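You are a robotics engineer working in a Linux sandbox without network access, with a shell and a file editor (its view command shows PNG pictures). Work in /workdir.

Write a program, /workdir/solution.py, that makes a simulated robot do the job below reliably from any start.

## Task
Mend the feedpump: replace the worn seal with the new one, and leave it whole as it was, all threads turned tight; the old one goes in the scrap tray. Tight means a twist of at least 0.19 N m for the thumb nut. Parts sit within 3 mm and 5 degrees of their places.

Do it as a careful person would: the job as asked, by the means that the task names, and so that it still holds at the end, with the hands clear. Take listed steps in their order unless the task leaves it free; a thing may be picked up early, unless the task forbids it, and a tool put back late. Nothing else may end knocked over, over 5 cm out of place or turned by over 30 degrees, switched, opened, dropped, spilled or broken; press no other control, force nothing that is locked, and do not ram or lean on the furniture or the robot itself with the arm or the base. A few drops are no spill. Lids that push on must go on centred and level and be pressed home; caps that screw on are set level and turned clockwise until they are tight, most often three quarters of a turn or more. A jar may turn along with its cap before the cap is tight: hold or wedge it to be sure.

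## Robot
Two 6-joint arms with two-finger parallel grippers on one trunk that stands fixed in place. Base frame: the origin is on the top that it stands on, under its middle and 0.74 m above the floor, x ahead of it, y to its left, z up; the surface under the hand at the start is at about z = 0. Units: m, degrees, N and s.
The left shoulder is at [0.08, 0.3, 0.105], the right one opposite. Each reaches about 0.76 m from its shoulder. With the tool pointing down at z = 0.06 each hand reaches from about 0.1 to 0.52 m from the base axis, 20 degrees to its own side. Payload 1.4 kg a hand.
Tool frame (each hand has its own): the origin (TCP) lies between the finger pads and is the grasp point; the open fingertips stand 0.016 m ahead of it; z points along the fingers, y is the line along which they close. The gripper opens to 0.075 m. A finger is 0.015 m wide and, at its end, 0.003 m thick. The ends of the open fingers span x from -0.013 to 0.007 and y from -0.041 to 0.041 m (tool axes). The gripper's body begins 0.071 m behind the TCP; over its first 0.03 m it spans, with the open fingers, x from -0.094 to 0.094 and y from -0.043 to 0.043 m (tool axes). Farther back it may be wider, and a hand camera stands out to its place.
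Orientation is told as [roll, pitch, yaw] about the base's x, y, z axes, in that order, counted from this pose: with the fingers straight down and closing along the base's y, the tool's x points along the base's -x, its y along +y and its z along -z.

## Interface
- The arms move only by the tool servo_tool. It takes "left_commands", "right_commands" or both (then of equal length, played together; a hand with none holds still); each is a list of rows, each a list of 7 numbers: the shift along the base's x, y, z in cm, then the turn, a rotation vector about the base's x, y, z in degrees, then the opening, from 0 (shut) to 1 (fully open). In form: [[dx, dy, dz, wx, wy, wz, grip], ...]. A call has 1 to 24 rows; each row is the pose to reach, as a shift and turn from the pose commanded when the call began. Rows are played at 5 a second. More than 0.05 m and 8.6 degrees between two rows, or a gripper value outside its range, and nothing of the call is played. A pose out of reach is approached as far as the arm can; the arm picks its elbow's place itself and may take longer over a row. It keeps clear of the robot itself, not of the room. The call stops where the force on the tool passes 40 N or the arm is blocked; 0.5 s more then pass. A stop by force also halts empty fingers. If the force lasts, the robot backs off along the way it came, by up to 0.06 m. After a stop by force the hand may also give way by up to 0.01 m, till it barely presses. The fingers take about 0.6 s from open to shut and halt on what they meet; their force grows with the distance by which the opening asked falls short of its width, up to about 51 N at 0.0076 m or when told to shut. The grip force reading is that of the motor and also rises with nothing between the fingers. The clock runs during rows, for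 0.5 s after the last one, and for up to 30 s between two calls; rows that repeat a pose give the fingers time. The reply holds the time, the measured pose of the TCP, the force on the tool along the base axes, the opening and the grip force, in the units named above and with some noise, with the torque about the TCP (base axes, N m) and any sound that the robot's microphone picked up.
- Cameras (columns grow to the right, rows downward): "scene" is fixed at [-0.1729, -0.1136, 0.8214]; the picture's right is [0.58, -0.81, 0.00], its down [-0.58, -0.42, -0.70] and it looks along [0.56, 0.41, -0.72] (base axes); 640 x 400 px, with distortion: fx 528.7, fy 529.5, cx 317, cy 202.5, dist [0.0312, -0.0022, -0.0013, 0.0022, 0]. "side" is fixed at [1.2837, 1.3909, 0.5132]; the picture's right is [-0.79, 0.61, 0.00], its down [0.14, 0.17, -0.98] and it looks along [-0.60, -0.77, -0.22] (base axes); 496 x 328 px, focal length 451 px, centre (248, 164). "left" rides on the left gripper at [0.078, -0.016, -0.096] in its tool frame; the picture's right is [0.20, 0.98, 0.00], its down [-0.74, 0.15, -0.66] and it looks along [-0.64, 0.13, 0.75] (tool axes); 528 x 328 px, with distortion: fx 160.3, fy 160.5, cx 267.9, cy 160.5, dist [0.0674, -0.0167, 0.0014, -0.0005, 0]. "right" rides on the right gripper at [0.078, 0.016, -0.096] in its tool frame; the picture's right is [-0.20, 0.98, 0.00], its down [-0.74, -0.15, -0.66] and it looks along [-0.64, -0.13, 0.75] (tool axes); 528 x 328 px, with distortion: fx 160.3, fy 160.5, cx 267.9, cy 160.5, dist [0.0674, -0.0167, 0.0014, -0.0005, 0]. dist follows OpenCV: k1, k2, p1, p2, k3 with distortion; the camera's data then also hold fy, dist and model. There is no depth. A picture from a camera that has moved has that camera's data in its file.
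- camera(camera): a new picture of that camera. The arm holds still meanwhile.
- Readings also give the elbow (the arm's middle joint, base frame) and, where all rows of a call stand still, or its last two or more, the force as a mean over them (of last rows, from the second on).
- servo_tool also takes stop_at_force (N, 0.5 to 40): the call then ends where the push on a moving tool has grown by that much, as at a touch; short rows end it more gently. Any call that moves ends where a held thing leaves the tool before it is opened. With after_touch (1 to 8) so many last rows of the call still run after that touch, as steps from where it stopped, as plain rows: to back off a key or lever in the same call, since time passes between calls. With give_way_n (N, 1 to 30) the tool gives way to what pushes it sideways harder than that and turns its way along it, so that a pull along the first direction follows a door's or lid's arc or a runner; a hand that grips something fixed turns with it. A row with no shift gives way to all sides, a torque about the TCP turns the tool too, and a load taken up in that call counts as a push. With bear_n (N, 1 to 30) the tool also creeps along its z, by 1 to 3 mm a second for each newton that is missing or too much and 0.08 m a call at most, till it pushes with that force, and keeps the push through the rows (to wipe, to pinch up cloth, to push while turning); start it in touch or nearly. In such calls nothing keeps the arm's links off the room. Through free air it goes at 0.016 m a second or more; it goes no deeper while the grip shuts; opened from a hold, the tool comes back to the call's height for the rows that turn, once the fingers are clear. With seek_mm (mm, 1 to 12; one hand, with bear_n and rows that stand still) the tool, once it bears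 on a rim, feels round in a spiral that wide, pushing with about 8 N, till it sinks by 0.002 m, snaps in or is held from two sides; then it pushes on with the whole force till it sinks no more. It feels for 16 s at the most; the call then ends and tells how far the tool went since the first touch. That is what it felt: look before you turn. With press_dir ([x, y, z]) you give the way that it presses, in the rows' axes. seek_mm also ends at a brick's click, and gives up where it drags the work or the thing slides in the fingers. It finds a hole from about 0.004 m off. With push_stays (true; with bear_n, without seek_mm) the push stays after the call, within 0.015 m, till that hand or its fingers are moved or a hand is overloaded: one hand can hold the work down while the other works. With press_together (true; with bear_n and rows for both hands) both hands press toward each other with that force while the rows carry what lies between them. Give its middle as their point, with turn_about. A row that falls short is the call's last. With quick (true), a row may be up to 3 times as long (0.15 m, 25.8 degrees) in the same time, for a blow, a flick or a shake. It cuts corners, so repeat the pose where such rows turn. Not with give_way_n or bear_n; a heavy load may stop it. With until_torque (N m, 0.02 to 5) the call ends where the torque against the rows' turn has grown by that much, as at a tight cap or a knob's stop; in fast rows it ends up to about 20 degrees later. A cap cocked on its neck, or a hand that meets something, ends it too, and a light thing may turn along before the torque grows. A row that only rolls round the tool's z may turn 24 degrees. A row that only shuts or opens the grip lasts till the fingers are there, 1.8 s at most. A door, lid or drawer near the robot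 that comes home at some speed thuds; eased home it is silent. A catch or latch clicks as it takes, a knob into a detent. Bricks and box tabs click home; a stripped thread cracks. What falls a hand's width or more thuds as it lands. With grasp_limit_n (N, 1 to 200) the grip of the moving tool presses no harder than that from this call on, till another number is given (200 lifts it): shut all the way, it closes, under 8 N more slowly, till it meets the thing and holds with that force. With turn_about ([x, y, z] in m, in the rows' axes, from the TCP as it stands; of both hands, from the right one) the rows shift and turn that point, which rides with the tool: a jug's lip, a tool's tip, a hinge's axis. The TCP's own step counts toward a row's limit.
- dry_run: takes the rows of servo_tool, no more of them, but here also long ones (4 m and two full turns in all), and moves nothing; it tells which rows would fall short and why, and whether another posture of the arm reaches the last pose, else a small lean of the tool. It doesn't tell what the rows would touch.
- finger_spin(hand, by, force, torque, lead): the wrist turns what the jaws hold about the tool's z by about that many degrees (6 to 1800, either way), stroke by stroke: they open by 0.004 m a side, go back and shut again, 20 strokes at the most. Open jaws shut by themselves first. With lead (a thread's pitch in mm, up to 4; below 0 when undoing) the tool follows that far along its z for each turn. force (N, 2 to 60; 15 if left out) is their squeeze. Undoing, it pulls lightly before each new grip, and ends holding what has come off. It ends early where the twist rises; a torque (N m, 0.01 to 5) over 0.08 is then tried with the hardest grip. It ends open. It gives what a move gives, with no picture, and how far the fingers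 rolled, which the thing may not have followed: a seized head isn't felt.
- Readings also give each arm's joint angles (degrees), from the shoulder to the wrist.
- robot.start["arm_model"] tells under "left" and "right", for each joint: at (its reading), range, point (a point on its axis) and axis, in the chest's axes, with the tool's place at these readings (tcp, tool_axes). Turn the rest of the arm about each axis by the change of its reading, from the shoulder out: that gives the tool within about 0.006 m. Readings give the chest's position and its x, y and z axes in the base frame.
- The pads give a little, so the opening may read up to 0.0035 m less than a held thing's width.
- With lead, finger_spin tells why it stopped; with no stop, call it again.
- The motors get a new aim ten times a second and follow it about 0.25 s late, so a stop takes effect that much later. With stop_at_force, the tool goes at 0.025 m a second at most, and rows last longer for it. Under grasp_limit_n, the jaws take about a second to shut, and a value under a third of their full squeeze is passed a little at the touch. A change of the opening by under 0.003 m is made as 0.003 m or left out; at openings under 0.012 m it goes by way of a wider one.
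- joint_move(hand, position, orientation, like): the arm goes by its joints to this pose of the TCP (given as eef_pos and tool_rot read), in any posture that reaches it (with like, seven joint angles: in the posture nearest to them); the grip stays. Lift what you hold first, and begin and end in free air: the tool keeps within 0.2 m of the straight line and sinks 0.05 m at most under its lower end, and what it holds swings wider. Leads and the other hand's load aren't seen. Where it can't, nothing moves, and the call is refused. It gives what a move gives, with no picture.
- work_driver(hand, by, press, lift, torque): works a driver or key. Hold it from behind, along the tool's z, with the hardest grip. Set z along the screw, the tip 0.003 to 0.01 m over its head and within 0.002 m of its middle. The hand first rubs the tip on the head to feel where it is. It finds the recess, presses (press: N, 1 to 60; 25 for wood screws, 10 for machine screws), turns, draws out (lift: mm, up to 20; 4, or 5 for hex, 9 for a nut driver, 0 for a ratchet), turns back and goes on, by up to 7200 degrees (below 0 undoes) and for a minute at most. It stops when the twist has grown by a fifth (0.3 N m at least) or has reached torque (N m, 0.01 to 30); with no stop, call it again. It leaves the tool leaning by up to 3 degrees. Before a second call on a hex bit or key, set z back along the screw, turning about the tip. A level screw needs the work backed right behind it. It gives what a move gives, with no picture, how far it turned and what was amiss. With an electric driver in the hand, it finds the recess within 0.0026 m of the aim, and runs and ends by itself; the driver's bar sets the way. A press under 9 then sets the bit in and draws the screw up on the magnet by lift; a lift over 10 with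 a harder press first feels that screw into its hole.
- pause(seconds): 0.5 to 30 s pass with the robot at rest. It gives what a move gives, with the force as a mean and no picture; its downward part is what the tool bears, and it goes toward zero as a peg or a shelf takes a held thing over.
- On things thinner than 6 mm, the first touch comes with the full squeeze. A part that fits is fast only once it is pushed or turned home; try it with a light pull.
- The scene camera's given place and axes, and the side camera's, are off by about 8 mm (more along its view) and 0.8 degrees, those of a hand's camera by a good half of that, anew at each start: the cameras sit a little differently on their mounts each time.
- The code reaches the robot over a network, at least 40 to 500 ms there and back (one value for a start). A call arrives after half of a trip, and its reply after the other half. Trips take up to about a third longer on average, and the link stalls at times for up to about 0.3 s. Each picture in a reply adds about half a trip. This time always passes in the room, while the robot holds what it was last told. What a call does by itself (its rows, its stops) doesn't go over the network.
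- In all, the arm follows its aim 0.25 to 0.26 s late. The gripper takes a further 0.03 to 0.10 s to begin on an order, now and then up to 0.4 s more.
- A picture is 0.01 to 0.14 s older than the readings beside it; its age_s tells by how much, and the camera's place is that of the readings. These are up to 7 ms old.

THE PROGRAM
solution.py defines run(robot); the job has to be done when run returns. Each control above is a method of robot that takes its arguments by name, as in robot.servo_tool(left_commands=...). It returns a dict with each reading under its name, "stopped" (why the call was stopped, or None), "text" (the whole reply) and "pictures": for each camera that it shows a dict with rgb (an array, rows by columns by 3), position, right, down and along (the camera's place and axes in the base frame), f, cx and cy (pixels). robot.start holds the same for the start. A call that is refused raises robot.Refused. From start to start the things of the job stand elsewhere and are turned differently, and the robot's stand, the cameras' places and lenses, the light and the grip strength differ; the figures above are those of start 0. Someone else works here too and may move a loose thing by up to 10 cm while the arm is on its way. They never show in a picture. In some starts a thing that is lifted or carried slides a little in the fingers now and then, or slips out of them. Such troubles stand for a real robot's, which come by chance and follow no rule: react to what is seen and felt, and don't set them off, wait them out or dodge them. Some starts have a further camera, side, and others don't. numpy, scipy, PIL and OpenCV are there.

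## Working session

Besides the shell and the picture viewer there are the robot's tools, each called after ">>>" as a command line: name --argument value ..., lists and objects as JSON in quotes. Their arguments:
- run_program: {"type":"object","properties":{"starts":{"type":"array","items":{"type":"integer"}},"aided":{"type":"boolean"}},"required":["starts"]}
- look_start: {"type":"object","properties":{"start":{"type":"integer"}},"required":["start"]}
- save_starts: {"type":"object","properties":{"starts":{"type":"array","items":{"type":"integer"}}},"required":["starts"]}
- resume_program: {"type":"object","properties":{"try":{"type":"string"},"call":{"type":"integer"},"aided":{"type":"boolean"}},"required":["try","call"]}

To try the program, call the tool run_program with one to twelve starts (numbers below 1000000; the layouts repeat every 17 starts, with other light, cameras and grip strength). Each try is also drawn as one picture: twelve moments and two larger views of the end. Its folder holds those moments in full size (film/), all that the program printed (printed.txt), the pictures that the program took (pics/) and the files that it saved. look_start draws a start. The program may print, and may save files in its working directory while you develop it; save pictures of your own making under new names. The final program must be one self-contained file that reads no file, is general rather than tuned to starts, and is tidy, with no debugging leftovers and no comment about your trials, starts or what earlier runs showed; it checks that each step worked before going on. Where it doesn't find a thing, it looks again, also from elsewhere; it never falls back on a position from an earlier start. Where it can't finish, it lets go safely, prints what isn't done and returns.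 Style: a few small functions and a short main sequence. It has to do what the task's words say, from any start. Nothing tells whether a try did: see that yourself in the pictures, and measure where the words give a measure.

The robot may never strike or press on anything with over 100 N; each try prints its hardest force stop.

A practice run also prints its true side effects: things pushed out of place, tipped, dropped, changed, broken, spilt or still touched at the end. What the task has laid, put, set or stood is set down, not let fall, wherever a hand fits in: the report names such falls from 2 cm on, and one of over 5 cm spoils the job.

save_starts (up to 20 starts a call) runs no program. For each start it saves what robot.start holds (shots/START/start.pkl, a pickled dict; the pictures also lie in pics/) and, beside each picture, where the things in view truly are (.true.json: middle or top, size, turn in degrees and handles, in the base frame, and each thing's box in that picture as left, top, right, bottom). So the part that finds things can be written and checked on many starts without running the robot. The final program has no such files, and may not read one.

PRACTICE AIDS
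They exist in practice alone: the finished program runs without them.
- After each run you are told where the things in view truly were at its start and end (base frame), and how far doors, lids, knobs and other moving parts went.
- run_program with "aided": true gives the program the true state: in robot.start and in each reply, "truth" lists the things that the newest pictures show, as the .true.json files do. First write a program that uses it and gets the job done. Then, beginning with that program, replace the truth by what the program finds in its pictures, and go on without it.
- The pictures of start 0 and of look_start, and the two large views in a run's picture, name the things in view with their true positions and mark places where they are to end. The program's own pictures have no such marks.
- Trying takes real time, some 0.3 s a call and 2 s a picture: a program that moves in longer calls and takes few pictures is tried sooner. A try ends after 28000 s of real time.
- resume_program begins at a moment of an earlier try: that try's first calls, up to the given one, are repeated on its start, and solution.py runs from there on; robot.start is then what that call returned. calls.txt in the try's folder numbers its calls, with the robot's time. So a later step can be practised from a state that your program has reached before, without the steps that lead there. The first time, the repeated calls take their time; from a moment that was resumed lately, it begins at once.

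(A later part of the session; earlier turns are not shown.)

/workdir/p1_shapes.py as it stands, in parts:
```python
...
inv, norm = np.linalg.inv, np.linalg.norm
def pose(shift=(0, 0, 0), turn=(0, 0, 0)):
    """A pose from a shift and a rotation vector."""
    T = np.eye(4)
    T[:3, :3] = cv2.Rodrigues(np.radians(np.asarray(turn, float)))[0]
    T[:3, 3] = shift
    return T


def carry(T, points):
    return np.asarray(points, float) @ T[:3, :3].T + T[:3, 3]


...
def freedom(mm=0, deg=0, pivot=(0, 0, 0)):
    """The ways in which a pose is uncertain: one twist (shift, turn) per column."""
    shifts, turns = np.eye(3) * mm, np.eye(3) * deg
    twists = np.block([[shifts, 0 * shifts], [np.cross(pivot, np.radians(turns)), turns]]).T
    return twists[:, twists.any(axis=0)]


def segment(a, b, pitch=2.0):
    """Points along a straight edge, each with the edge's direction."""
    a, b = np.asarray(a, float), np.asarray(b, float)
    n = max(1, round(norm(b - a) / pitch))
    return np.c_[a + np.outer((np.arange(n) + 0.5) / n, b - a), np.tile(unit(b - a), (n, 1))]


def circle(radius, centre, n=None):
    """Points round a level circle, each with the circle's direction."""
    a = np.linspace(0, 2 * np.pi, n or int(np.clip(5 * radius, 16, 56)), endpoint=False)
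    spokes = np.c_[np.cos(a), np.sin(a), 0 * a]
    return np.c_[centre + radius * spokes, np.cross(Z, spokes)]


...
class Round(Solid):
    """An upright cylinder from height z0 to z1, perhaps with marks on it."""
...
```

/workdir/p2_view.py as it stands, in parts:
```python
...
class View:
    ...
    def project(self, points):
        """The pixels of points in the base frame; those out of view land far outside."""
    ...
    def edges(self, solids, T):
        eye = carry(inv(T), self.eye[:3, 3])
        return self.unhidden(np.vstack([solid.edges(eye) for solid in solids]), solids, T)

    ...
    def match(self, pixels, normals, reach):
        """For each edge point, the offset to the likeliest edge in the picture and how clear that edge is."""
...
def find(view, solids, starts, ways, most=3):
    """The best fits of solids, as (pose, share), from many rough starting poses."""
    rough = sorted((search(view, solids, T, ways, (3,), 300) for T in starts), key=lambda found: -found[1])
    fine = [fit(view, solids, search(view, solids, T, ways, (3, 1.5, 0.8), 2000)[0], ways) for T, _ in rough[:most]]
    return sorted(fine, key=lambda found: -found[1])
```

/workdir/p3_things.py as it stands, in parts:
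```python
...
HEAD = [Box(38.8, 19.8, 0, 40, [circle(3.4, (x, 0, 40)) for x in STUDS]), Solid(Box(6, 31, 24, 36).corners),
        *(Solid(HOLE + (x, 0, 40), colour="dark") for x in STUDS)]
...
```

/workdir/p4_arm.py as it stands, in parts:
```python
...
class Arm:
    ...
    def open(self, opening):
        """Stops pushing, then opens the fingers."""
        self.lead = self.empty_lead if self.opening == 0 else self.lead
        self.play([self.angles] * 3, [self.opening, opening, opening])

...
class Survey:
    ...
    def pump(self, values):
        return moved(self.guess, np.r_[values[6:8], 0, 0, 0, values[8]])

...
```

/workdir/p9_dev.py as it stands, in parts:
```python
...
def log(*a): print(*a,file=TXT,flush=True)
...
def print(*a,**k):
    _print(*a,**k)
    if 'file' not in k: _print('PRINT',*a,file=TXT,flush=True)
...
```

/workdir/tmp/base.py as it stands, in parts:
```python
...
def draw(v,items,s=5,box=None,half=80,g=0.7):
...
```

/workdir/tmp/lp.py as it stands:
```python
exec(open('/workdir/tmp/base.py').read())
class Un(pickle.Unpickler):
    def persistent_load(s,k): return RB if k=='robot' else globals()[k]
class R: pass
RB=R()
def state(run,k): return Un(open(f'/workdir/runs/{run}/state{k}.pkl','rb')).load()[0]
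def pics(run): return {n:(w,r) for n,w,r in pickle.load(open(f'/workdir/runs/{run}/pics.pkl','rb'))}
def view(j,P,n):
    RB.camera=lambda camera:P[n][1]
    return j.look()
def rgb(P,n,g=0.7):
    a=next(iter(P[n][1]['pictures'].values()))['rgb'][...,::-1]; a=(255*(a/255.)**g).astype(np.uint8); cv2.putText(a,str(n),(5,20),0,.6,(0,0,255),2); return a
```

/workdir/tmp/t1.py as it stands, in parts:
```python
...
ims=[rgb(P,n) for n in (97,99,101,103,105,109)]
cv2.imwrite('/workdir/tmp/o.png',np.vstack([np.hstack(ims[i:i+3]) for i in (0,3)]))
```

>>> run_program --starts '[0,1,2,3,4,6,8,9,10,12,14,15]' --aided true

```text
start 0: the program ran to its end; ended at 747 s after 265 calls; force stops 0; side effects: pmp nut on the floor; pmp worn was dropped, not set down; picture: runs/024_start0/film.png
truly, at the start (base frame, m): wash block middle [0.392, 0.272, 0.054], turned -135.0 degrees; new seal middle [0.455, 0.177, 0.005], turned 20.0 degrees; pump head middle [0.392, 0.272, 0.082], turned -135.0 degrees; clamp bar middle [0.392, 0.272, 0.107], turned -135.0 degrees; thumb nut middle [0.412, 0.292, 0.117], turned -135.0 degrees; thumb nut middle [0.373, 0.252, 0.117], turned -135.0 degrees; pmp scrap top [0.251, 0.131, 0.004], turned -135.0 degrees; scrap tray middle [0.251, 0.131, 0.013], turned -135.0 degrees; leaflet middle [0.572, -0.001, 0.133], turned -152.0 degrees
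truly, at the end (base frame, m): wash block middle [0.393, 0.272, 0.054], turned -135.0 degrees; support ring middle [0.393, 0.272, 0.066], turned -134.0 degrees; new seal middle [0.455, 0.177, 0.005], turned 20.0 degrees; seal collar middle [0.571, 0.289, 0.005], turned 21.0 degrees; pump head middle [0.298, 0.409, 0.025], turned 125.0 degrees; clamp bar middle [0.328, 0.448, 0.005], turned -93.0 degrees; thumb nut middle [0.212, 0.492, 0.007], turned -45.0 degrees; thumb nut middle [-1.58, 0.999, -0.727], turned -30.0 degrees; worn seal middle [0.336, 0.235, 0.013], turned 179.0 degrees; pmp scrap top [0.251, 0.131, 0.004], turned -135.0 degrees; scrap tray middle [0.251, 0.131, 0.013], turned -135.0 degrees; leaflet middle [0.572, -0.001, 0.133], turned -152.0 degrees

start 1: the program ran to its end; ended at 555 s after 200 calls; force stops 0; side effects: none; picture: runs/024_start1/film.png
truly, at the start (base frame, m): wash block middle [0.322, 0.202, 0.054], turned -135.0 degrees; new seal middle [0.398, 0.379, 0.005], turned -47.0 degrees; pump head middle [0.322, 0.202, 0.082], turned -135.0 degrees; clamp bar middle [0.322, 0.202, 0.107], turned -135.0 degrees; thumb nut middle [0.342, 0.221, 0.117], turned -135.0 degrees; thumb nut middle [0.302, 0.182, 0.117], turned -135.0 degrees; pmp scrap top [0.18, 0.06, 0.004], turned -135.0 degrees; scrap tray middle [0.18, 0.06, 0.013], turned -135.0 degrees; leaflet middle [0.526, -0.042, 0.133], turned -144.0 degrees
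truly, at the end (base frame, m): wash block middle [0.322, 0.201, 0.054], turned -135.0 degrees; support ring middle [0.322, 0.201, 0.066], turned -135.0 degrees; new seal middle [0.398, 0.379, 0.005], turned -47.0 degrees; seal collar middle [0.322, 0.201, 0.085], turned -135.0 degrees; pump head middle [0.327, 0.199, 0.134], turned -124.0 degrees; clamp bar middle [0.18, 0.199, 0.005], turned -135.0 degrees; thumb nut middle [0.107, 0.376, 0.013], turned -14.0 degrees; thumb nut middle [0.269, 0.252, 0.007], turned -165.0 degrees; worn seal middle [0.322, 0.201, 0.075], turned -135.0 degrees; pmp scrap top [0.18, 0.06, 0.004], turned -135.0 degrees; scrap tray middle [0.18, 0.06, 0.013], turned -135.0 degrees; leaflet middle [0.526, -0.042, 0.133], turned -144.0 degrees

start 2: the program ran to its end; ended at 689 s after 254 calls; force stops 0; side effects: none; picture: runs/024_start2/film.png
truly, at the start (base frame, m): wash block middle [0.322, 0.202, 0.054], turned -135.0 degrees; new seal middle [0.343, 0.349, 0.005], turned 82.0 degrees; pump head middle [0.322, 0.202, 0.082], turned -135.0 degrees; clamp bar middle [0.322, 0.202, 0.107], turned -135.0 degrees; thumb nut middle [0.342, 0.221, 0.117], turned -135.0 degrees; thumb nut middle [0.302, 0.182, 0.117], turned -135.0 degrees; pmp scrap top [0.18, 0.06, 0.004], turned -135.0 degrees; scrap tray middle [0.18, 0.06, 0.013], turned -135.0 degrees; leaflet middle [0.591, -0.003, 0.133], turned -122.0 degrees
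truly, at the end (base frame, m): wash block middle [0.322, 0.201, 0.054], turned -135.0 degrees; support ring middle [0.322, 0.201, 0.066], turned -135.0 degrees; new seal middle [0.343, 0.349, 0.005], turned 82.0 degrees; pump head middle [0.281, 0.416, 0.02], turned -135.0 degrees; clamp bar middle [0.264, 0.303, 0.005], turned -130.0 degrees; thumb nut middle [0.226, 0.201, 0.007], turned 66.0 degrees; thumb nut middle [0.266, 0.255, 0.007], turned -140.0 degrees; worn seal middle [0.322, 0.201, 0.075], turned -135.0 degrees; pmp scrap top [0.18, 0.06, 0.004], turned -135.0 degrees; scrap tray middle [0.18, 0.06, 0.013], turned -135.0 degrees; leaflet middle [0.591, -0.003, 0.133], turned -122.0 degrees

start 3: the program ran to its end; ended at 720 s after 277 calls; force stops 0; side effects: pmp worn was dropped, not set down; picture: runs/024_start3/film.png
truly, at the start (base frame, m): wash block middle [0.357, 0.237, 0.054], turned -135.0 degrees; new seal middle [0.437, 0.362, 0.005], turned 142.0 degrees; pump head middle [0.357, 0.237, 0.082], turned -135.0 degrees; clamp bar middle [0.357, 0.237, 0.107], turned -135.0 degrees; thumb nut middle [0.377, 0.257, 0.117], turned -135.0 degrees; thumb nut middle [0.337, 0.217, 0.117], turned -135.0 degrees; pmp scrap top [0.216, 0.095, 0.004], turned -135.0 degrees; leaflet middle [0.595, 0.077, 0.133], turned -146.0 degrees; scrap tray middle [0.216, 0.095, 0.013], turned -135.0 degrees
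truly, at the end (base frame, m): wash block middle [0.357, 0.237, 0.054], turned -135.0 degrees; support ring middle [0.357, 0.237, 0.066], turned -135.0 degrees; new seal middle [0.437, 0.362, 0.005], turned 142.0 degrees; seal collar middle [0.361, 0.344, 0.011], turned -69.0 degrees; pump head middle [0.199, 0.247, 0.02], turned -135.0 degrees; clamp bar middle [0.317, 0.323, 0.012], turned -138.0 degrees; thumb nut middle [0.356, 0.313, 0.015], turned -87.0 degrees; thumb nut middle [0.299, 0.286, 0.007], turned -65.0 degrees; worn seal middle [0.31, 0.167, 0.013], turned -81.0 degrees; pmp scrap top [0.216, 0.095, 0.004], turned -135.0 degrees; scrap tray middle [0.216, 0.095, 0.013], turned -135.0 degrees; leaflet middle [0.595, 0.077, 0.133], turned -146.0 degrees

start 4: the program ran to its end; ended at 727 s after 281 calls; force stops 0; side effects: pmp nut on the floor; pmp worn was dropped, not set down; picture: runs/024_start4/film.png
truly, at the start (base frame, m): wash block middle [0.322, 0.202, 0.054], turned -135.0 degrees; new seal middle [0.478, 0.231, 0.005], turned 175.0 degrees; pump head middle [0.322, 0.202, 0.082], turned -135.0 degrees; clamp bar middle [0.322, 0.202, 0.107], turned -135.0 degrees; thumb nut middle [0.342, 0.221, 0.117], turned -135.0 degrees; thumb nut middle [0.302, 0.182, 0.117], turned -135.0 degrees; pmp scrap top [0.18, 0.06, 0.004], turned -135.0 degrees; leaflet middle [0.532, -0.002, 0.133], turned -138.0 degrees; scrap tray middle [0.18, 0.06, 0.013], turned -135.0 degrees
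truly, at the end (base frame, m): wash block middle [0.322, 0.201, 0.054], turned -135.0 degrees; support ring middle [0.321, 0.202, 0.066], turned -135.0 degrees; new seal middle [0.478, 0.231, 0.005], turned 175.0 degrees; seal collar middle [0.393, 0.078, 0.005], turned -177.0 degrees; pump head middle [0.348, 0.34, 0.02], turned -135.0 degrees; clamp bar middle [0.196, 0.218, 0.005], turned -135.0 degrees; thumb nut middle [1.872, 1.079, -0.727], turned 177.0 degrees; thumb nut middle [0.253, 0.273, 0.007], turned -138.0 degrees; worn seal middle [0.492, 0.194, 0.011], turned -29.0 degrees; pmp scrap top [0.18, 0.06, 0.004], turned -135.0 degrees; leaflet middle [0.532, -0.002, 0.133], turned -138.0 degrees; scrap tray middle [0.18, 0.06, 0.013], turned -135.0 degrees

start 6: the program ran to its end; ended at 176 s after 50 calls; force stops 0; side effects: none; picture: runs/024_start6/film.png
truly, at the start (base frame, m): wash block middle [0.392, 0.272, 0.054], turned -135.0 degrees; new seal middle [0.29, 0.298, 0.005], turned 59.0 degrees; pump head middle [0.392, 0.272, 0.082], turned -135.0 degrees; clamp bar middle [0.392, 0.272, 0.107], turned -135.0 degrees; thumb nut middle [0.412, 0.292, 0.117], turned -135.0 degrees; thumb nut middle [0.373, 0.252, 0.117], turned -135.0 degrees; pmp scrap top [0.251, 0.131, 0.004], turned -135.0 degrees; scrap tray middle [0.251, 0.131, 0.013], turned -135.0 degrees; leaflet middle [0.71, 0.053, 0.133], turned -132.0 degrees
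truly, at the end (base frame, m): wash block middle [0.392, 0.272, 0.054], turned -135.0 degrees; new seal middle [0.29, 0.298, 0.005], turned 59.0 degrees; pump head middle [0.392, 0.272, 0.082], turned -135.0 degrees; clamp bar middle [0.392, 0.272, 0.107], turned -135.0 degrees; thumb nut middle [0.412, 0.292, 0.117], turned -135.0 degrees; thumb nut middle [0.384, 0.254, 0.124], turned -118.0 degrees; pmp scrap top [0.251, 0.131, 0.004], turned -135.0 degrees; scrap tray middle [0.251, 0.131, 0.013], turned -135.0 degrees; leaflet middle [0.71, 0.053, 0.133], turned -132.0 degrees

start 8: the program ran to its end; ended at 360 s after 113 calls; force stops 0; side effects: none; picture: runs/024_start8/film.png
truly, at the start (base frame, m): wash block middle [0.357, 0.308, 0.054], turned -135.0 degrees; new seal middle [0.314, 0.423, 0.005], turned -97.0 degrees; pump head middle [0.357, 0.308, 0.082], turned -135.0 degrees; clamp bar middle [0.357, 0.308, 0.107], turned -135.0 degrees; thumb nut middle [0.377, 0.327, 0.117], turned -135.0 degrees; thumb nut middle [0.337, 0.288, 0.117], turned -135.0 degrees; pmp scrap top [0.216, 0.166, 0.004], turned -135.0 degrees; scrap tray middle [0.216, 0.166, 0.013], turned -135.0 degrees; leaflet middle [0.504, 0.001, 0.133], turned -127.0 degrees
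truly, at the end (base frame, m): wash block middle [0.357, 0.308, 0.054], turned -135.0 degrees; new seal middle [0.314, 0.423, 0.005], turned -97.0 degrees; pump head middle [0.357, 0.308, 0.082], turned -135.0 degrees; clamp bar middle [0.357, 0.308, 0.107], turned -135.0 degrees; thumb nut middle [0.379, 0.328, 0.128], turned -153.0 degrees; thumb nut middle [0.251, 0.327, 0.007], turned -47.0 degrees; pmp scrap top [0.216, 0.166, 0.004], turned -135.0 degrees; scrap tray middle [0.216, 0.166, 0.013], turned -135.0 degrees; leaflet middle [0.504, 0.001, 0.133], turned -127.0 degrees

start 9: the program ran to its end; ended at 632 s after 219 calls; force stops 0; side effects: none; picture: runs/024_start9/film.png
truly, at the start (base frame, m): wash block middle [0.322, 0.202, 0.054], turned -135.0 degrees; new seal middle [0.485, 0.246, 0.005], turned -46.0 degrees; pump head middle [0.322, 0.202, 0.082], turned -135.0 degrees; clamp bar middle [0.322, 0.202, 0.107], turned -135.0 degrees; thumb nut middle [0.342, 0.221, 0.117], turned -135.0 degrees; thumb nut middle [0.302, 0.182, 0.117], turned -135.0 degrees; pmp scrap top [0.18, 0.06, 0.004], turned -135.0 degrees; scrap tray middle [0.18, 0.06, 0.013], turned -135.0 degrees; leaflet middle [0.552, -0.043, 0.133], turned -145.0 degrees
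truly, at the end (base frame, m): wash block middle [0.322, 0.201, 0.054], turned -135.0 degrees; support ring middle [0.322, 0.201, 0.066], turned -135.0 degrees; new seal middle [0.485, 0.246, 0.005], turned -46.0 degrees; seal collar middle [0.321, 0.2, 0.095], turned -135.0 degrees; pump head middle [0.348, 0.365, 0.02], turned -135.0 degrees; clamp bar middle [0.233, 0.219, 0.005], turned -125.0 degrees; thumb nut middle [0.266, 0.267, 0.007], turned -146.0 degrees; thumb nut middle [0.159, 0.331, 0.007], turned -104.0 degrees; worn seal middle [0.322, 0.201, 0.075], turned -135.0 degrees; pmp scrap top [0.18, 0.06, 0.004], turned -135.0 degrees; scrap tray middle [0.18, 0.06, 0.013], turned -135.0 degrees; leaflet middle [0.552, -0.043, 0.133], turned -145.0 degrees

start 10: the program ran to its end; ended at 184 s after 57 calls; force stops 0; side effects: none; picture: runs/024_start10/film.png
truly, at the start (base frame, m): wash block middle [0.322, 0.343, 0.054], turned -135.0 degrees; new seal middle [0.251, 0.38, 0.005], turned -42.0 degrees; pump head middle [0.322, 0.343, 0.082], turned -135.0 degrees; clamp bar middle [0.322, 0.343, 0.106], turned -135.0 degrees; thumb nut middle [0.342, 0.363, 0.117], turned -135.0 degrees; thumb nut middle [0.302, 0.323, 0.117], turned -135.0 degrees; pmp scrap top [0.18, 0.202, 0.004], turned -135.0 degrees; leaflet middle [0.44, 0.111, 0.133], turned -116.0 degrees; scrap tray middle [0.18, 0.202, 0.013], turned -135.0 degrees
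truly, at the end (base frame, m): wash block middle [0.322, 0.343, 0.054], turned -135.0 degrees; new seal middle [0.251, 0.38, 0.005], turned -42.0 degrees; pump head middle [0.322, 0.343, 0.082], turned -135.0 degrees; clamp bar middle [0.322, 0.343, 0.107], turned -135.0 degrees; thumb nut middle [0.342, 0.363, 0.117], turned -135.0 degrees; thumb nut middle [0.304, 0.324, 0.127], turned -174.0 degrees; pmp scrap top [0.18, 0.202, 0.004], turned -135.0 degrees; scrap tray middle [0.18, 0.202, 0.013], turned -135.0 degrees; leaflet middle [0.44, 0.111, 0.133], turned -116.0 degrees

start 12: the program ran to its end; ended at 169 s after 48 calls; force stops 0; side effects: none; picture: runs/024_start12/film.png
truly, at the start (base frame, m): wash block middle [0.357, 0.237, 0.054], turned -135.0 degrees; new seal middle [0.338, 0.457, 0.005], turned 29.0 degrees; pump head middle [0.357, 0.237, 0.082], turned -135.0 degrees; clamp bar middle [0.357, 0.237, 0.107], turned -135.0 degrees; thumb nut middle [0.377, 0.257, 0.117], turned -135.0 degrees; thumb nut middle [0.337, 0.217, 0.117], turned -135.0 degrees; pmp scrap top [0.216, 0.095, 0.004], turned -135.0 degrees; scrap tray middle [0.216, 0.095, 0.013], turned -135.0 degrees; leaflet middle [0.69, 0.022, 0.133], turned -134.0 degrees
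truly, at the end (base frame, m): wash block middle [0.357, 0.237, 0.054], turned -135.0 degrees; new seal middle [0.338, 0.457, 0.005], turned 29.0 degrees; pump head middle [0.357, 0.237, 0.082], turned -135.0 degrees; clamp bar middle [0.357, 0.237, 0.107], turned -135.0 degrees; thumb nut middle [0.377, 0.257, 0.117], turned -135.0 degrees; thumb nut middle [0.377, 0.147, 0.007], turned 79.0 degrees; pmp scrap top [0.216, 0.095, 0.004], turned -135.0 degrees; scrap tray middle [0.216, 0.095, 0.013], turned -135.0 degrees; leaflet middle [0.69, 0.022, 0.133], turned -134.0 degrees

start 14: the program ran to its end; ended at 528 s after 187 calls; force stops 0; side effects: none; picture: runs/024_start14/film.png
truly, at the start (base frame, m): wash block middle [0.286, 0.166, 0.054], turned -135.0 degrees; new seal middle [0.475, 0.177, 0.005], turned 85.0 degrees; pump head middle [0.286, 0.166, 0.082], turned -135.0 degrees; clamp bar middle [0.286, 0.166, 0.107], turned -135.0 degrees; thumb nut middle [0.306, 0.186, 0.117], turned -135.0 degrees; thumb nut middle [0.267, 0.146, 0.117], turned -135.0 degrees; pmp scrap top [0.145, 0.025, 0.004], turned -135.0 degrees; scrap tray middle [0.145, 0.025, 0.013], turned -135.0 degrees; leaflet middle [0.628, -0.026, 0.133], turned -134.0 degrees
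truly, at the end (base frame, m): wash block middle [0.286, 0.166, 0.054], turned -135.0 degrees; support ring middle [0.286, 0.166, 0.066], turned -135.0 degrees; new seal middle [0.475, 0.177, 0.005], turned 85.0 degrees; seal collar middle [0.286, 0.166, 0.085], turned -135.0 degrees; pump head middle [0.291, 0.166, 0.141], turned -128.0 degrees; clamp bar middle [0.392, 0.129, 0.005], turned -94.0 degrees; thumb nut middle [0.217, 0.197, 0.007], turned -167.0 degrees; thumb nut middle [0.229, 0.25, 0.007], turned -163.0 degrees; worn seal middle [0.286, 0.166, 0.075], turned -135.0 degrees; pmp scrap top [0.145, 0.025, 0.004], turned -135.0 degrees; scrap tray middle [0.145, 0.025, 0.013], turned -135.0 degrees; leaflet middle [0.628, -0.026, 0.133], turned -134.0 degrees

start 15: the program ran to its end; ended at 327 s after 104 calls; force stops 0; side effects: none; picture: runs/024_start15/film.png
truly, at the start (base frame, m): wash block middle [0.235, -0.08, 0.054], turned -90.0 degrees; new seal middle [0.222, 0.154, 0.005], turned -41.0 degrees; pump head middle [0.235, -0.08, 0.082], turned -90.0 degrees; clamp bar middle [0.235, -0.08, 0.107], turned -90.0 degrees; thumb nut middle [0.235, -0.052, 0.117], turned -90.0 degrees; thumb nut middle [0.235, -0.108, 0.117], turned -90.0 degrees; pmp scrap top [0.235, -0.28, 0.004], turned -90.0 degrees; scrap tray middle [0.235, -0.28, 0.013], turned -90.0 degrees; leaflet middle [0.564, -0.105, 0.133], turned -80.0 degrees
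truly, at the end (base frame, m): wash block middle [0.235, -0.08, 0.054], turned -90.0 degrees; new seal middle [0.222, 0.154, 0.005], turned -41.0 degrees; pump head middle [0.235, -0.08, 0.082], turned -90.0 degrees; clamp bar middle [0.235, -0.08, 0.107], turned -90.0 degrees; thumb nut middle [0.45, 0.554, 0.013], turned -93.0 degrees; thumb nut middle [0.155, -0.089, 0.007], turned -30.0 degrees; pmp scrap top [0.235, -0.28, 0.004], turned -90.0 degrees; scrap tray middle [0.235, -0.28, 0.013], turned -90.0 degrees; leaflet middle [0.564, -0.105, 0.133], turned -80.0 degrees
```

```bash
cd /workdir; for d in runs/024_start*; do grep -E "INJECT|DROP|SETBACK|ABORT" $d/log.txt | sed 's/   */ /g' | grep -v "injected" | awk -v d=$(basename $d | sed 's/024_start//') '/INJECT/{i=$0; sub(/.*INJECT [a-z]* [a-z]* /,"",i); sub(/\]\[.*/,"]",i)} /DROP/{s=$0; sub(/hand \[[^]]*\]/,"",s); sub(/DROP /,"",s); print d, s, "| inj", i} /SETBACK/{print}' | cut -c1-120; done
```

```text
0 1 thumb nut  -> [ 3.5 -78.5 7. ] tilt 0.0 calls 55 68 | inj 89 [ 4.2 -88. 79.2]
0 2 thumb nut  -> [ -28.3 -282.8 7. ] tilt 0.0 calls 112 124 | inj 74 [-58.3 -69. 92.5]
0 3 clamp bar  -> [ 0. 0. 107.] tilt 0.0 calls 136 142 | inj 31 [ 0. 1.2 138. ]
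0 4 clamp bar  -> [ -74.2 -167.6 5. ] tilt 180.0 calls 155 167 | inj 86 [-65. -60.4 94. ]
0 5 pump head  -> [ 0. 0. 82.] tilt 0.0 calls 178 185 | inj 36 [ 0.1 0.2 99.7]
0 6 pump head  -> [ -29.7 -164. 25. ] tilt 18.0 calls 201 214 | inj 92 [ 14.4 -47.6 144.2]
0 7 seal collar  -> [-137.9 113.8 5. ] tilt 180.0 calls 226 239 | inj 77 [ -0.5 -0.4 157.3]
0 8 worn seal  -> [ 66.5 -14.1 13. ] tilt 0.0 calls 253 265 | inj 96 [ 75.3 22.7 129.5]
1 1 thumb nut  -> [ 2.1 -72.8 7. ] tilt 0.0 calls 54 67 | inj 79 [ 1.5 -77.5 86.8]
1 2 thumb nut  -> [ 29.7 -275.8 13. ] tilt 90.0 calls 107 115 | inj 88 [-56.7 -76.9 78. ]
1 3 clamp bar  -> [ 0.7 0.7 107. ] tilt 0.0 calls 126 132 | inj 32 [ -0. -0.6 138. ]
1 4 clamp bar  -> [ 0.7 0.7 107. ] tilt 0.0 calls 142 148 | inj 35 [ -0. 0.1 138. ]
1 5 pump head  -> [ 0. 0. 82.] tilt 0.0 calls 173 180 | inj 75 [ 0. 0.9 138. ]
1 6 pump head  -> [ -2.1 4.9 134. ] tilt 7.0 calls 193 200 | inj 90 [ 0. -0.7 158. ]
10 1 thumb nut  -> [ 26.2 0.7 127. ] tilt 25.0 calls 51 57 | inj 53 [ 26.8 1.8 173. ]
SETBACK the fingers missed the thumb nut
14 1 thumb nut  -> [-19.1 -99.7 7. ] tilt 180.0 calls 54 67 | inj 76 [ 4.3 -70.7 95.7]
14 2 thumb nut  -> [ 26.9 -70.7 7. ] tilt 0.0 calls 107 121 | inj 90 [ 29.5 -73. 93.3]
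14 3 clamp bar  -> [ 0. 0. 107.] tilt 0.0 calls 132 138 | inj 49 [ -0.1 0.1 158. ]
14 4 clamp bar  -> [-48.8 101.1 5. ] tilt 180.0 calls 152 167 | inj 82 [ -0.1 -0.2 188.1]
14 5 pump head  -> [ -3.5 3.5 141. ] tilt 11.0 calls 181 187 | inj 96 [ -0.1 -0.6 164.5]
15 1 thumb nut  -> [ 9. -80. 7.] tilt 0.0 calls 54 69 | inj 91 [ 6.8 -82.1 78.3]
SETBACK the fingers missed the thumb nut
2 1 thumb nut  -> [ 2.1 -78.5 7. ] tilt 0.0 calls 57 70 | inj 87 [ 1. -85.1 79.7]
2 2 thumb nut  -> [ 68.6 -67.2 7. ] tilt 180.0 calls 109 123 | inj 100 [ 45.9 -73.4 80.9]
2 3 clamp bar  -> [ 0. 0. 107.] tilt 0.0 calls 134 140 | inj 38 [ -0. 0.3 143. ]
2 4 clamp bar  -> [ -30.4 -112.4 5. ] tilt 0.0 calls 154 167 | inj 56 [-33.7 -38. 133.5]
2 5 pump head  -> [ 0.7 -0.7 82. ] tilt 0.0 calls 179 186 | inj 73 [ -0. 0.3 138. ]
2 6 pump head  -> [-0.7 -0.7 82. ] tilt 0.0 calls 197 204 | inj 65 [ 0. 0. 130.5]
2 7 seal collar  -> [-166.2 125.2 5. ] tilt 180.0 calls 236 248 | inj 101 [ -0.3 0.9 187.4]
SETBACK something is in the hand's way
3 1 thumb nut  -> [ 6.4 -75.7 7. ] tilt 0.0 calls 53 66 | inj 83 [ 5.1 -79.4 88.4]
3 2 thumb nut  -> [-53. -54.4 15. ] tilt 0.0 calls 103 117 | inj 59 [-54.7 -59.2 102.2]
3 3 clamp bar  -> [-32.5 -89.1 12. ] tilt 11.0 calls 130 144 | inj 99 [-29.6 -91.8 68.3]
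3 4 pump head  -> [-0. 0. 82.] tilt 0.0 calls 154 161 | inj 64 [ -0. -0.1 130.5]
3 5 pump head  -> [-0. 0. 82.] tilt 0.0 calls 174 180 | inj 77 [ -0. -0.1 146.8]
3 6 seal collar  -> [-0. 0. 85.] tilt 0.0 calls 213 225 | inj 30 [ -0. 0.1 117.3]
3 7 seal collar  -> [-78.5 -72.8 11. ] tilt 90.0 calls 239 252 | inj 98 [-60.8 -84.6 70.1]
3 8 worn seal  -> [82.7 16.3 13. ] tilt 180.0 calls 264 277 | inj 101 [ 82.7 22.7 124.9]
4 1 thumb nut  -> [ -1.4 -99. 7. ] tilt 0.0 calls 54 67 | inj 80 [ 2.3 -71.8 92.4]
4 2 thumb nut  -> [-1716.1 475.9 -727. ] tilt 90.0 calls 107 113 | inj 46 [-52.1 -37.8 124.4]
4 3 clamp bar  -> [ -0. -0. 107.] tilt 0.0 calls 125 131 | inj 49 [ -0. -0.9 151.3]
4 4 clamp bar  -> [ 0.7 -0.7 107. ] tilt 0.0 calls 141 147 | inj 35 [ -0. -0.6 138. ]
4 5 pump head  -> [-0. -0. 82.] tilt 0.0 calls 172 179 | inj 59 [ -0.1 -0.9 122.8]
4 6 pump head  -> [-116.7 -79.9 20. ] tilt 0.0 calls 194 212 | inj 99 [-57.9 -35.1 139. ]
4 7 seal collar  -> [ 36.8 137.2 5. ] tilt 0.0 calls 222 234 | inj 89 [ -0.2 1.3 177.3]
4 8 worn seal  -> [-0. 0. 75.] tilt 0.0 calls 246 258 | inj 37 [ -0. 1.7 107.3]
4 9 worn seal  -> [-115.3 125.2 11. ] tilt 90.0 calls 269 281 | inj 73 [ 0. 1.1 147.3]
SETBACK the fingers missed the thumb nut
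8 1 thumb nut  -> [ 61.5 -88.4 7. ] tilt 180.0 calls 54 69 | inj 99 [ 36. -86.2 50.6]
8 2 thumb nut  -> [-29.7 1.4 128. ] tilt 29.0 calls 107 113 | inj 40 [-28.2 0.2 164.3]
9 1 thumb nut  -> [ 24. -206.5 7. ] tilt 180.0 calls 55 63 | inj 70 [ 3. -64. 103.5]
9 2 thumb nut  -> [ -4.9 -84.1 7. ] tilt 0.0 calls 101 114 | inj 97 [ -4.5 -86.6 80.1]
9 3 clamp bar  -> [ 50.9 -75. 5. ] tilt 180.0 calls 126 141 | inj 63 [ 47.4 -47.7 119. ]
9 4 pump head  -> [ 0. -1.4 82. ] tilt 0.0 calls 154 161 | inj 84 [ 0. -0.2 148. ]
9 5 pump head  -> [-0.7 -0.7 82. ] tilt 0.0 calls 171 178 | inj 66 [ 0. 0.3 130.4]
9 6 seal collar  -> [ 1.4 -0. 95. ] tilt 22.0 calls 207 219 | inj 89 [ -0.2 -0.7 177.3]
```

```bash
cd /workdir; cat > tmp/dr.py <<'E'
exec(open('/workdir/tmp/lp.py').read())
import re
def drops(batch):
    out=[]
    for d in sorted(glob.glob(f'/workdir/runs/{batch}_start*')):
        for l in open(d+'/log.txt'):
            m=re.match(r'DROP (\d+) (\w+ \w+) hand \[(.*?)\] -> \[(.*?)\] tilt (\S+) calls (\d+) (\d+)',l)
            if m: out.append(dict(run=d.split('/')[-1],n=int(m[1]),name=m[2],hand=np.array(m[3].split(),float),at=np.array(m[4].split(),float),tilt=float(m[5]),a=int(m[6]),b=int(m[7])))
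    return out
_P={}
def load(d):
    j=Un(open(f"/workdir/runs/{d['run']}/drop{d['n']}.pkl",'rb')).load()[0]
    if d['run'] not in _P: _P.clear(); _P[d['run']]=pics(d['run'])
    P=_P[d['run']]; j.arm.width=75
    return j,[view(j,P,n) for n in P if d['a']<n<=d['b']]
E
cat > tmp/d1.py <<'E'
exec(open('/workdir/tmp/dr.py').read())
rows=[]
for d in drops('024'):
    if d['tilt']<5 and not (d['run'],d['n']) in [('024_start4',7),('024_start0',1),('024_start0',8),('024_start2',4)] or d['at'][2]<0: continue
    j,vs=load(d); p=carry(j.pump.at,d['at']); ims=[]
    vs=[v for v in vs if (v.project(p)>10).all() and (v.project(p)<v.size-10).all()][-2:]
    for v in vs:
        half=int(np.clip((60 if 'head' in d['name'] or 'bar' in d['name'] else 24)*160/norm(p-v.eye[:3,3]),16,80))
        c=v.project(p); o=np.clip((c-half).astype(int),0,v.size-2*half); a=v.rgb[o[1]:o[1]+2*half,o[0]:o[0]+2*half,::-1]
        a=cv2.resize((255*(a/255.)**.75).astype(np.uint8),(150,150),interpolation=cv2.INTER_CUBIC); cv2.putText(a,'%s.%d %d'%(d['run'][9:],d['n'],d['tilt']),(2,12),0,.45,(0,0,255),1); ims.append(a)
    rows+= (ims+[np.zeros((150,150,3),np.uint8)]*2)[:2]
rows+=[0*rows[0]]*(-len(rows)%10)
cv2.imwrite('/workdir/tmp/o.png',np.vstack([np.hstack(rows[i:i+10]) for i in range(0,len(rows),10)]))
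E
python3 tmp/d1.py
```

```text
(no output)
```

View /workdir/tmp/o.png

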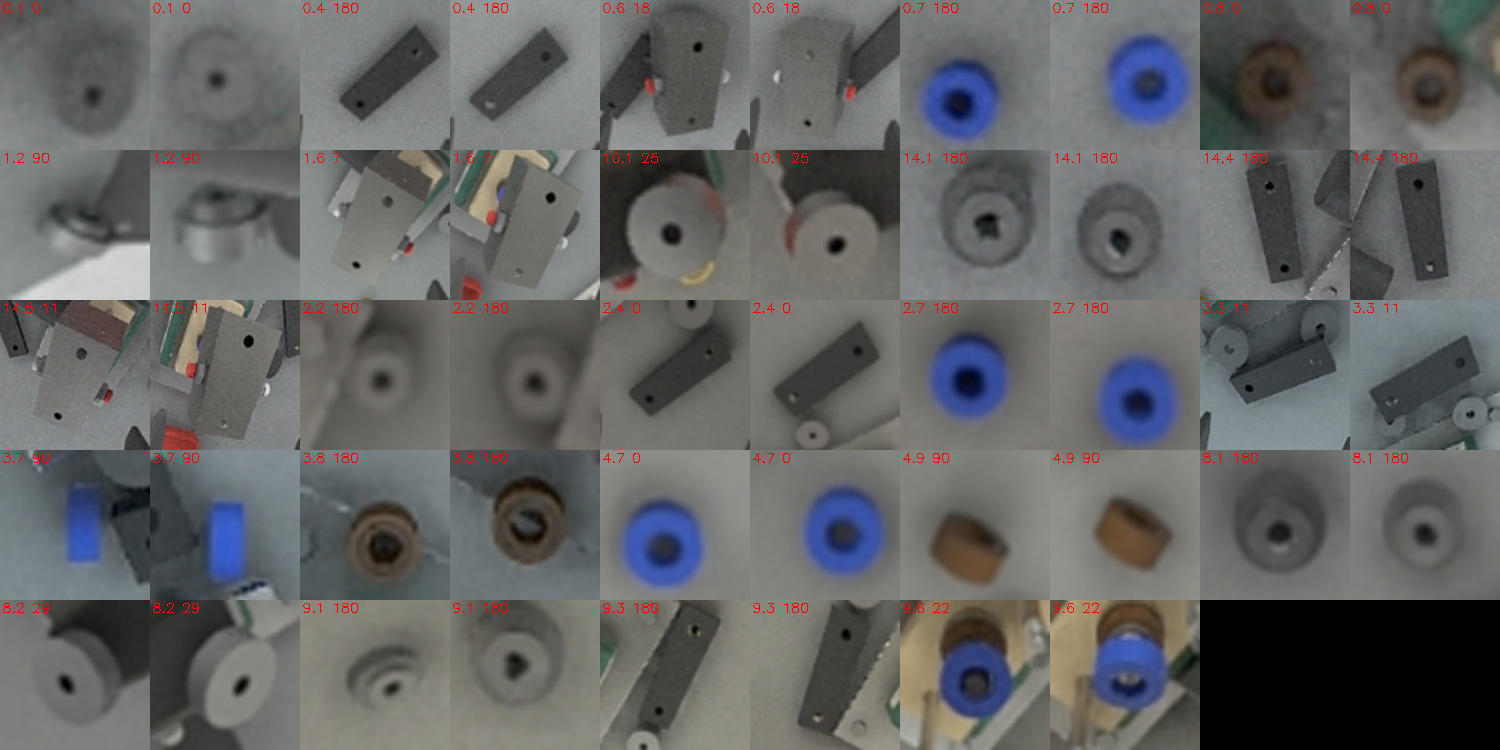

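```bash
cd /workdir; cat > tmp/d2.py <<'E'
exec(open('/workdir/tmp/dr.py').read())
print('new seal tilts',sorted({t.get('tilt') for f in glob.glob('/workdir/shots/*/pics/*.true.json') for t in json.load(open(f))['things'] if t['name']=='new seal'},key=str))
ims=[]
for d in drops('024'):
    key=(d['run'][9:],d['n'])
    if d['name']=='thumb nut' and d['tilt']==180:
        j,vs=load(d); T0=j.pump.at@pose(d['at']*(1,1,0))@pose(Z*12.9,180*Y); out=[]
        for r in (6,7,7.5,8,8.5,9,10):
            S=[Round(13.1,3.8,12.9),Round(r,0,3.8,[circle(3,0*Z)])]
            out.append(np.mean([find(v,S,[T0],freedom((3,3,.3)))[0][1] for v in vs[-3:]]))
        print(key,np.round(out,2))
    if d['name']=='worn seal' and d['at'][2]>0:
        j,vs=load(d); v=vs[-1]; T=j.pump.at@pose(d['at']); c=v.project(T[:3,3]).astype(int)
        logs=np.log(cv2.GaussianBlur(v.rgb,(0,0),.7)+12); warm=logs[...,0]-logs[...,2]; lush=logs[...,1]-logs[...,0]; warm-=np.median(warm); lush-=np.median(lush)
        w,l=(m[c[1]-10:c[1]+10,c[0]-10:c[0]+10].ravel() for m in (warm,lush)); k=(w>.25)&(l<-.15)
        print(key,'brown n',k.sum(),np.percentile(w[k],[20,50,80]),np.percentile(l[k],[20,50,80]))
    if key in [('0',6),('4',6)]:
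        j,vs=load(d)
        for v in vs[-3:]:
            v.screens=[]
            st=[j.pump.at@pose(d['at']-20*Z,Z*a) for a in range(0,360,30)]
            T,s=find(v,HEAD,st,freedom((4,4,3),(8,8,10),20*Z))[0]
            e=np.vstack([segment((0,-36,30),(0,36,30),1)]+[segment((-3,y,30),(3,y,30),.5) for y in (-36,-31,31,36)])
            ims.append(draw(v,[(v.edges(HEAD,T),T),(e,T)],s=3,half=60))
cv2.imwrite('/workdir/tmp/o.png',np.vstack([np.hstack(ims[i:i+3]) for i in (0,3)]))
E
python3 tmp/d2.py
```

```text
new seal tilts [0]
('0', 8) brown n 97 [0.28 0.32 0.39] [-0.21 -0.18 -0.16]
('14', 1) [0.56 0.58 0.6  0.73 0.79 0.77 0.58]
('2', 2) [0.35 0.36 0.41 0.49 0.54 0.51 0.37]
('3', 8) brown n 187 [0.32 0.37 0.48] [-0.25 -0.2  -0.18]
('4', 8) brown n 147 [0.38 0.47 0.58] [-0.27 -0.21 -0.17]
('4', 9) brown n 188 [0.43 0.57 0.68] [-0.33 -0.29 -0.22]
('8', 1) [0.52 0.53 0.56 0.65 0.69 0.64 0.47]
('9', 1) [0.21 0.23 0.23 0.18 0.17 0.17 0.13]
```

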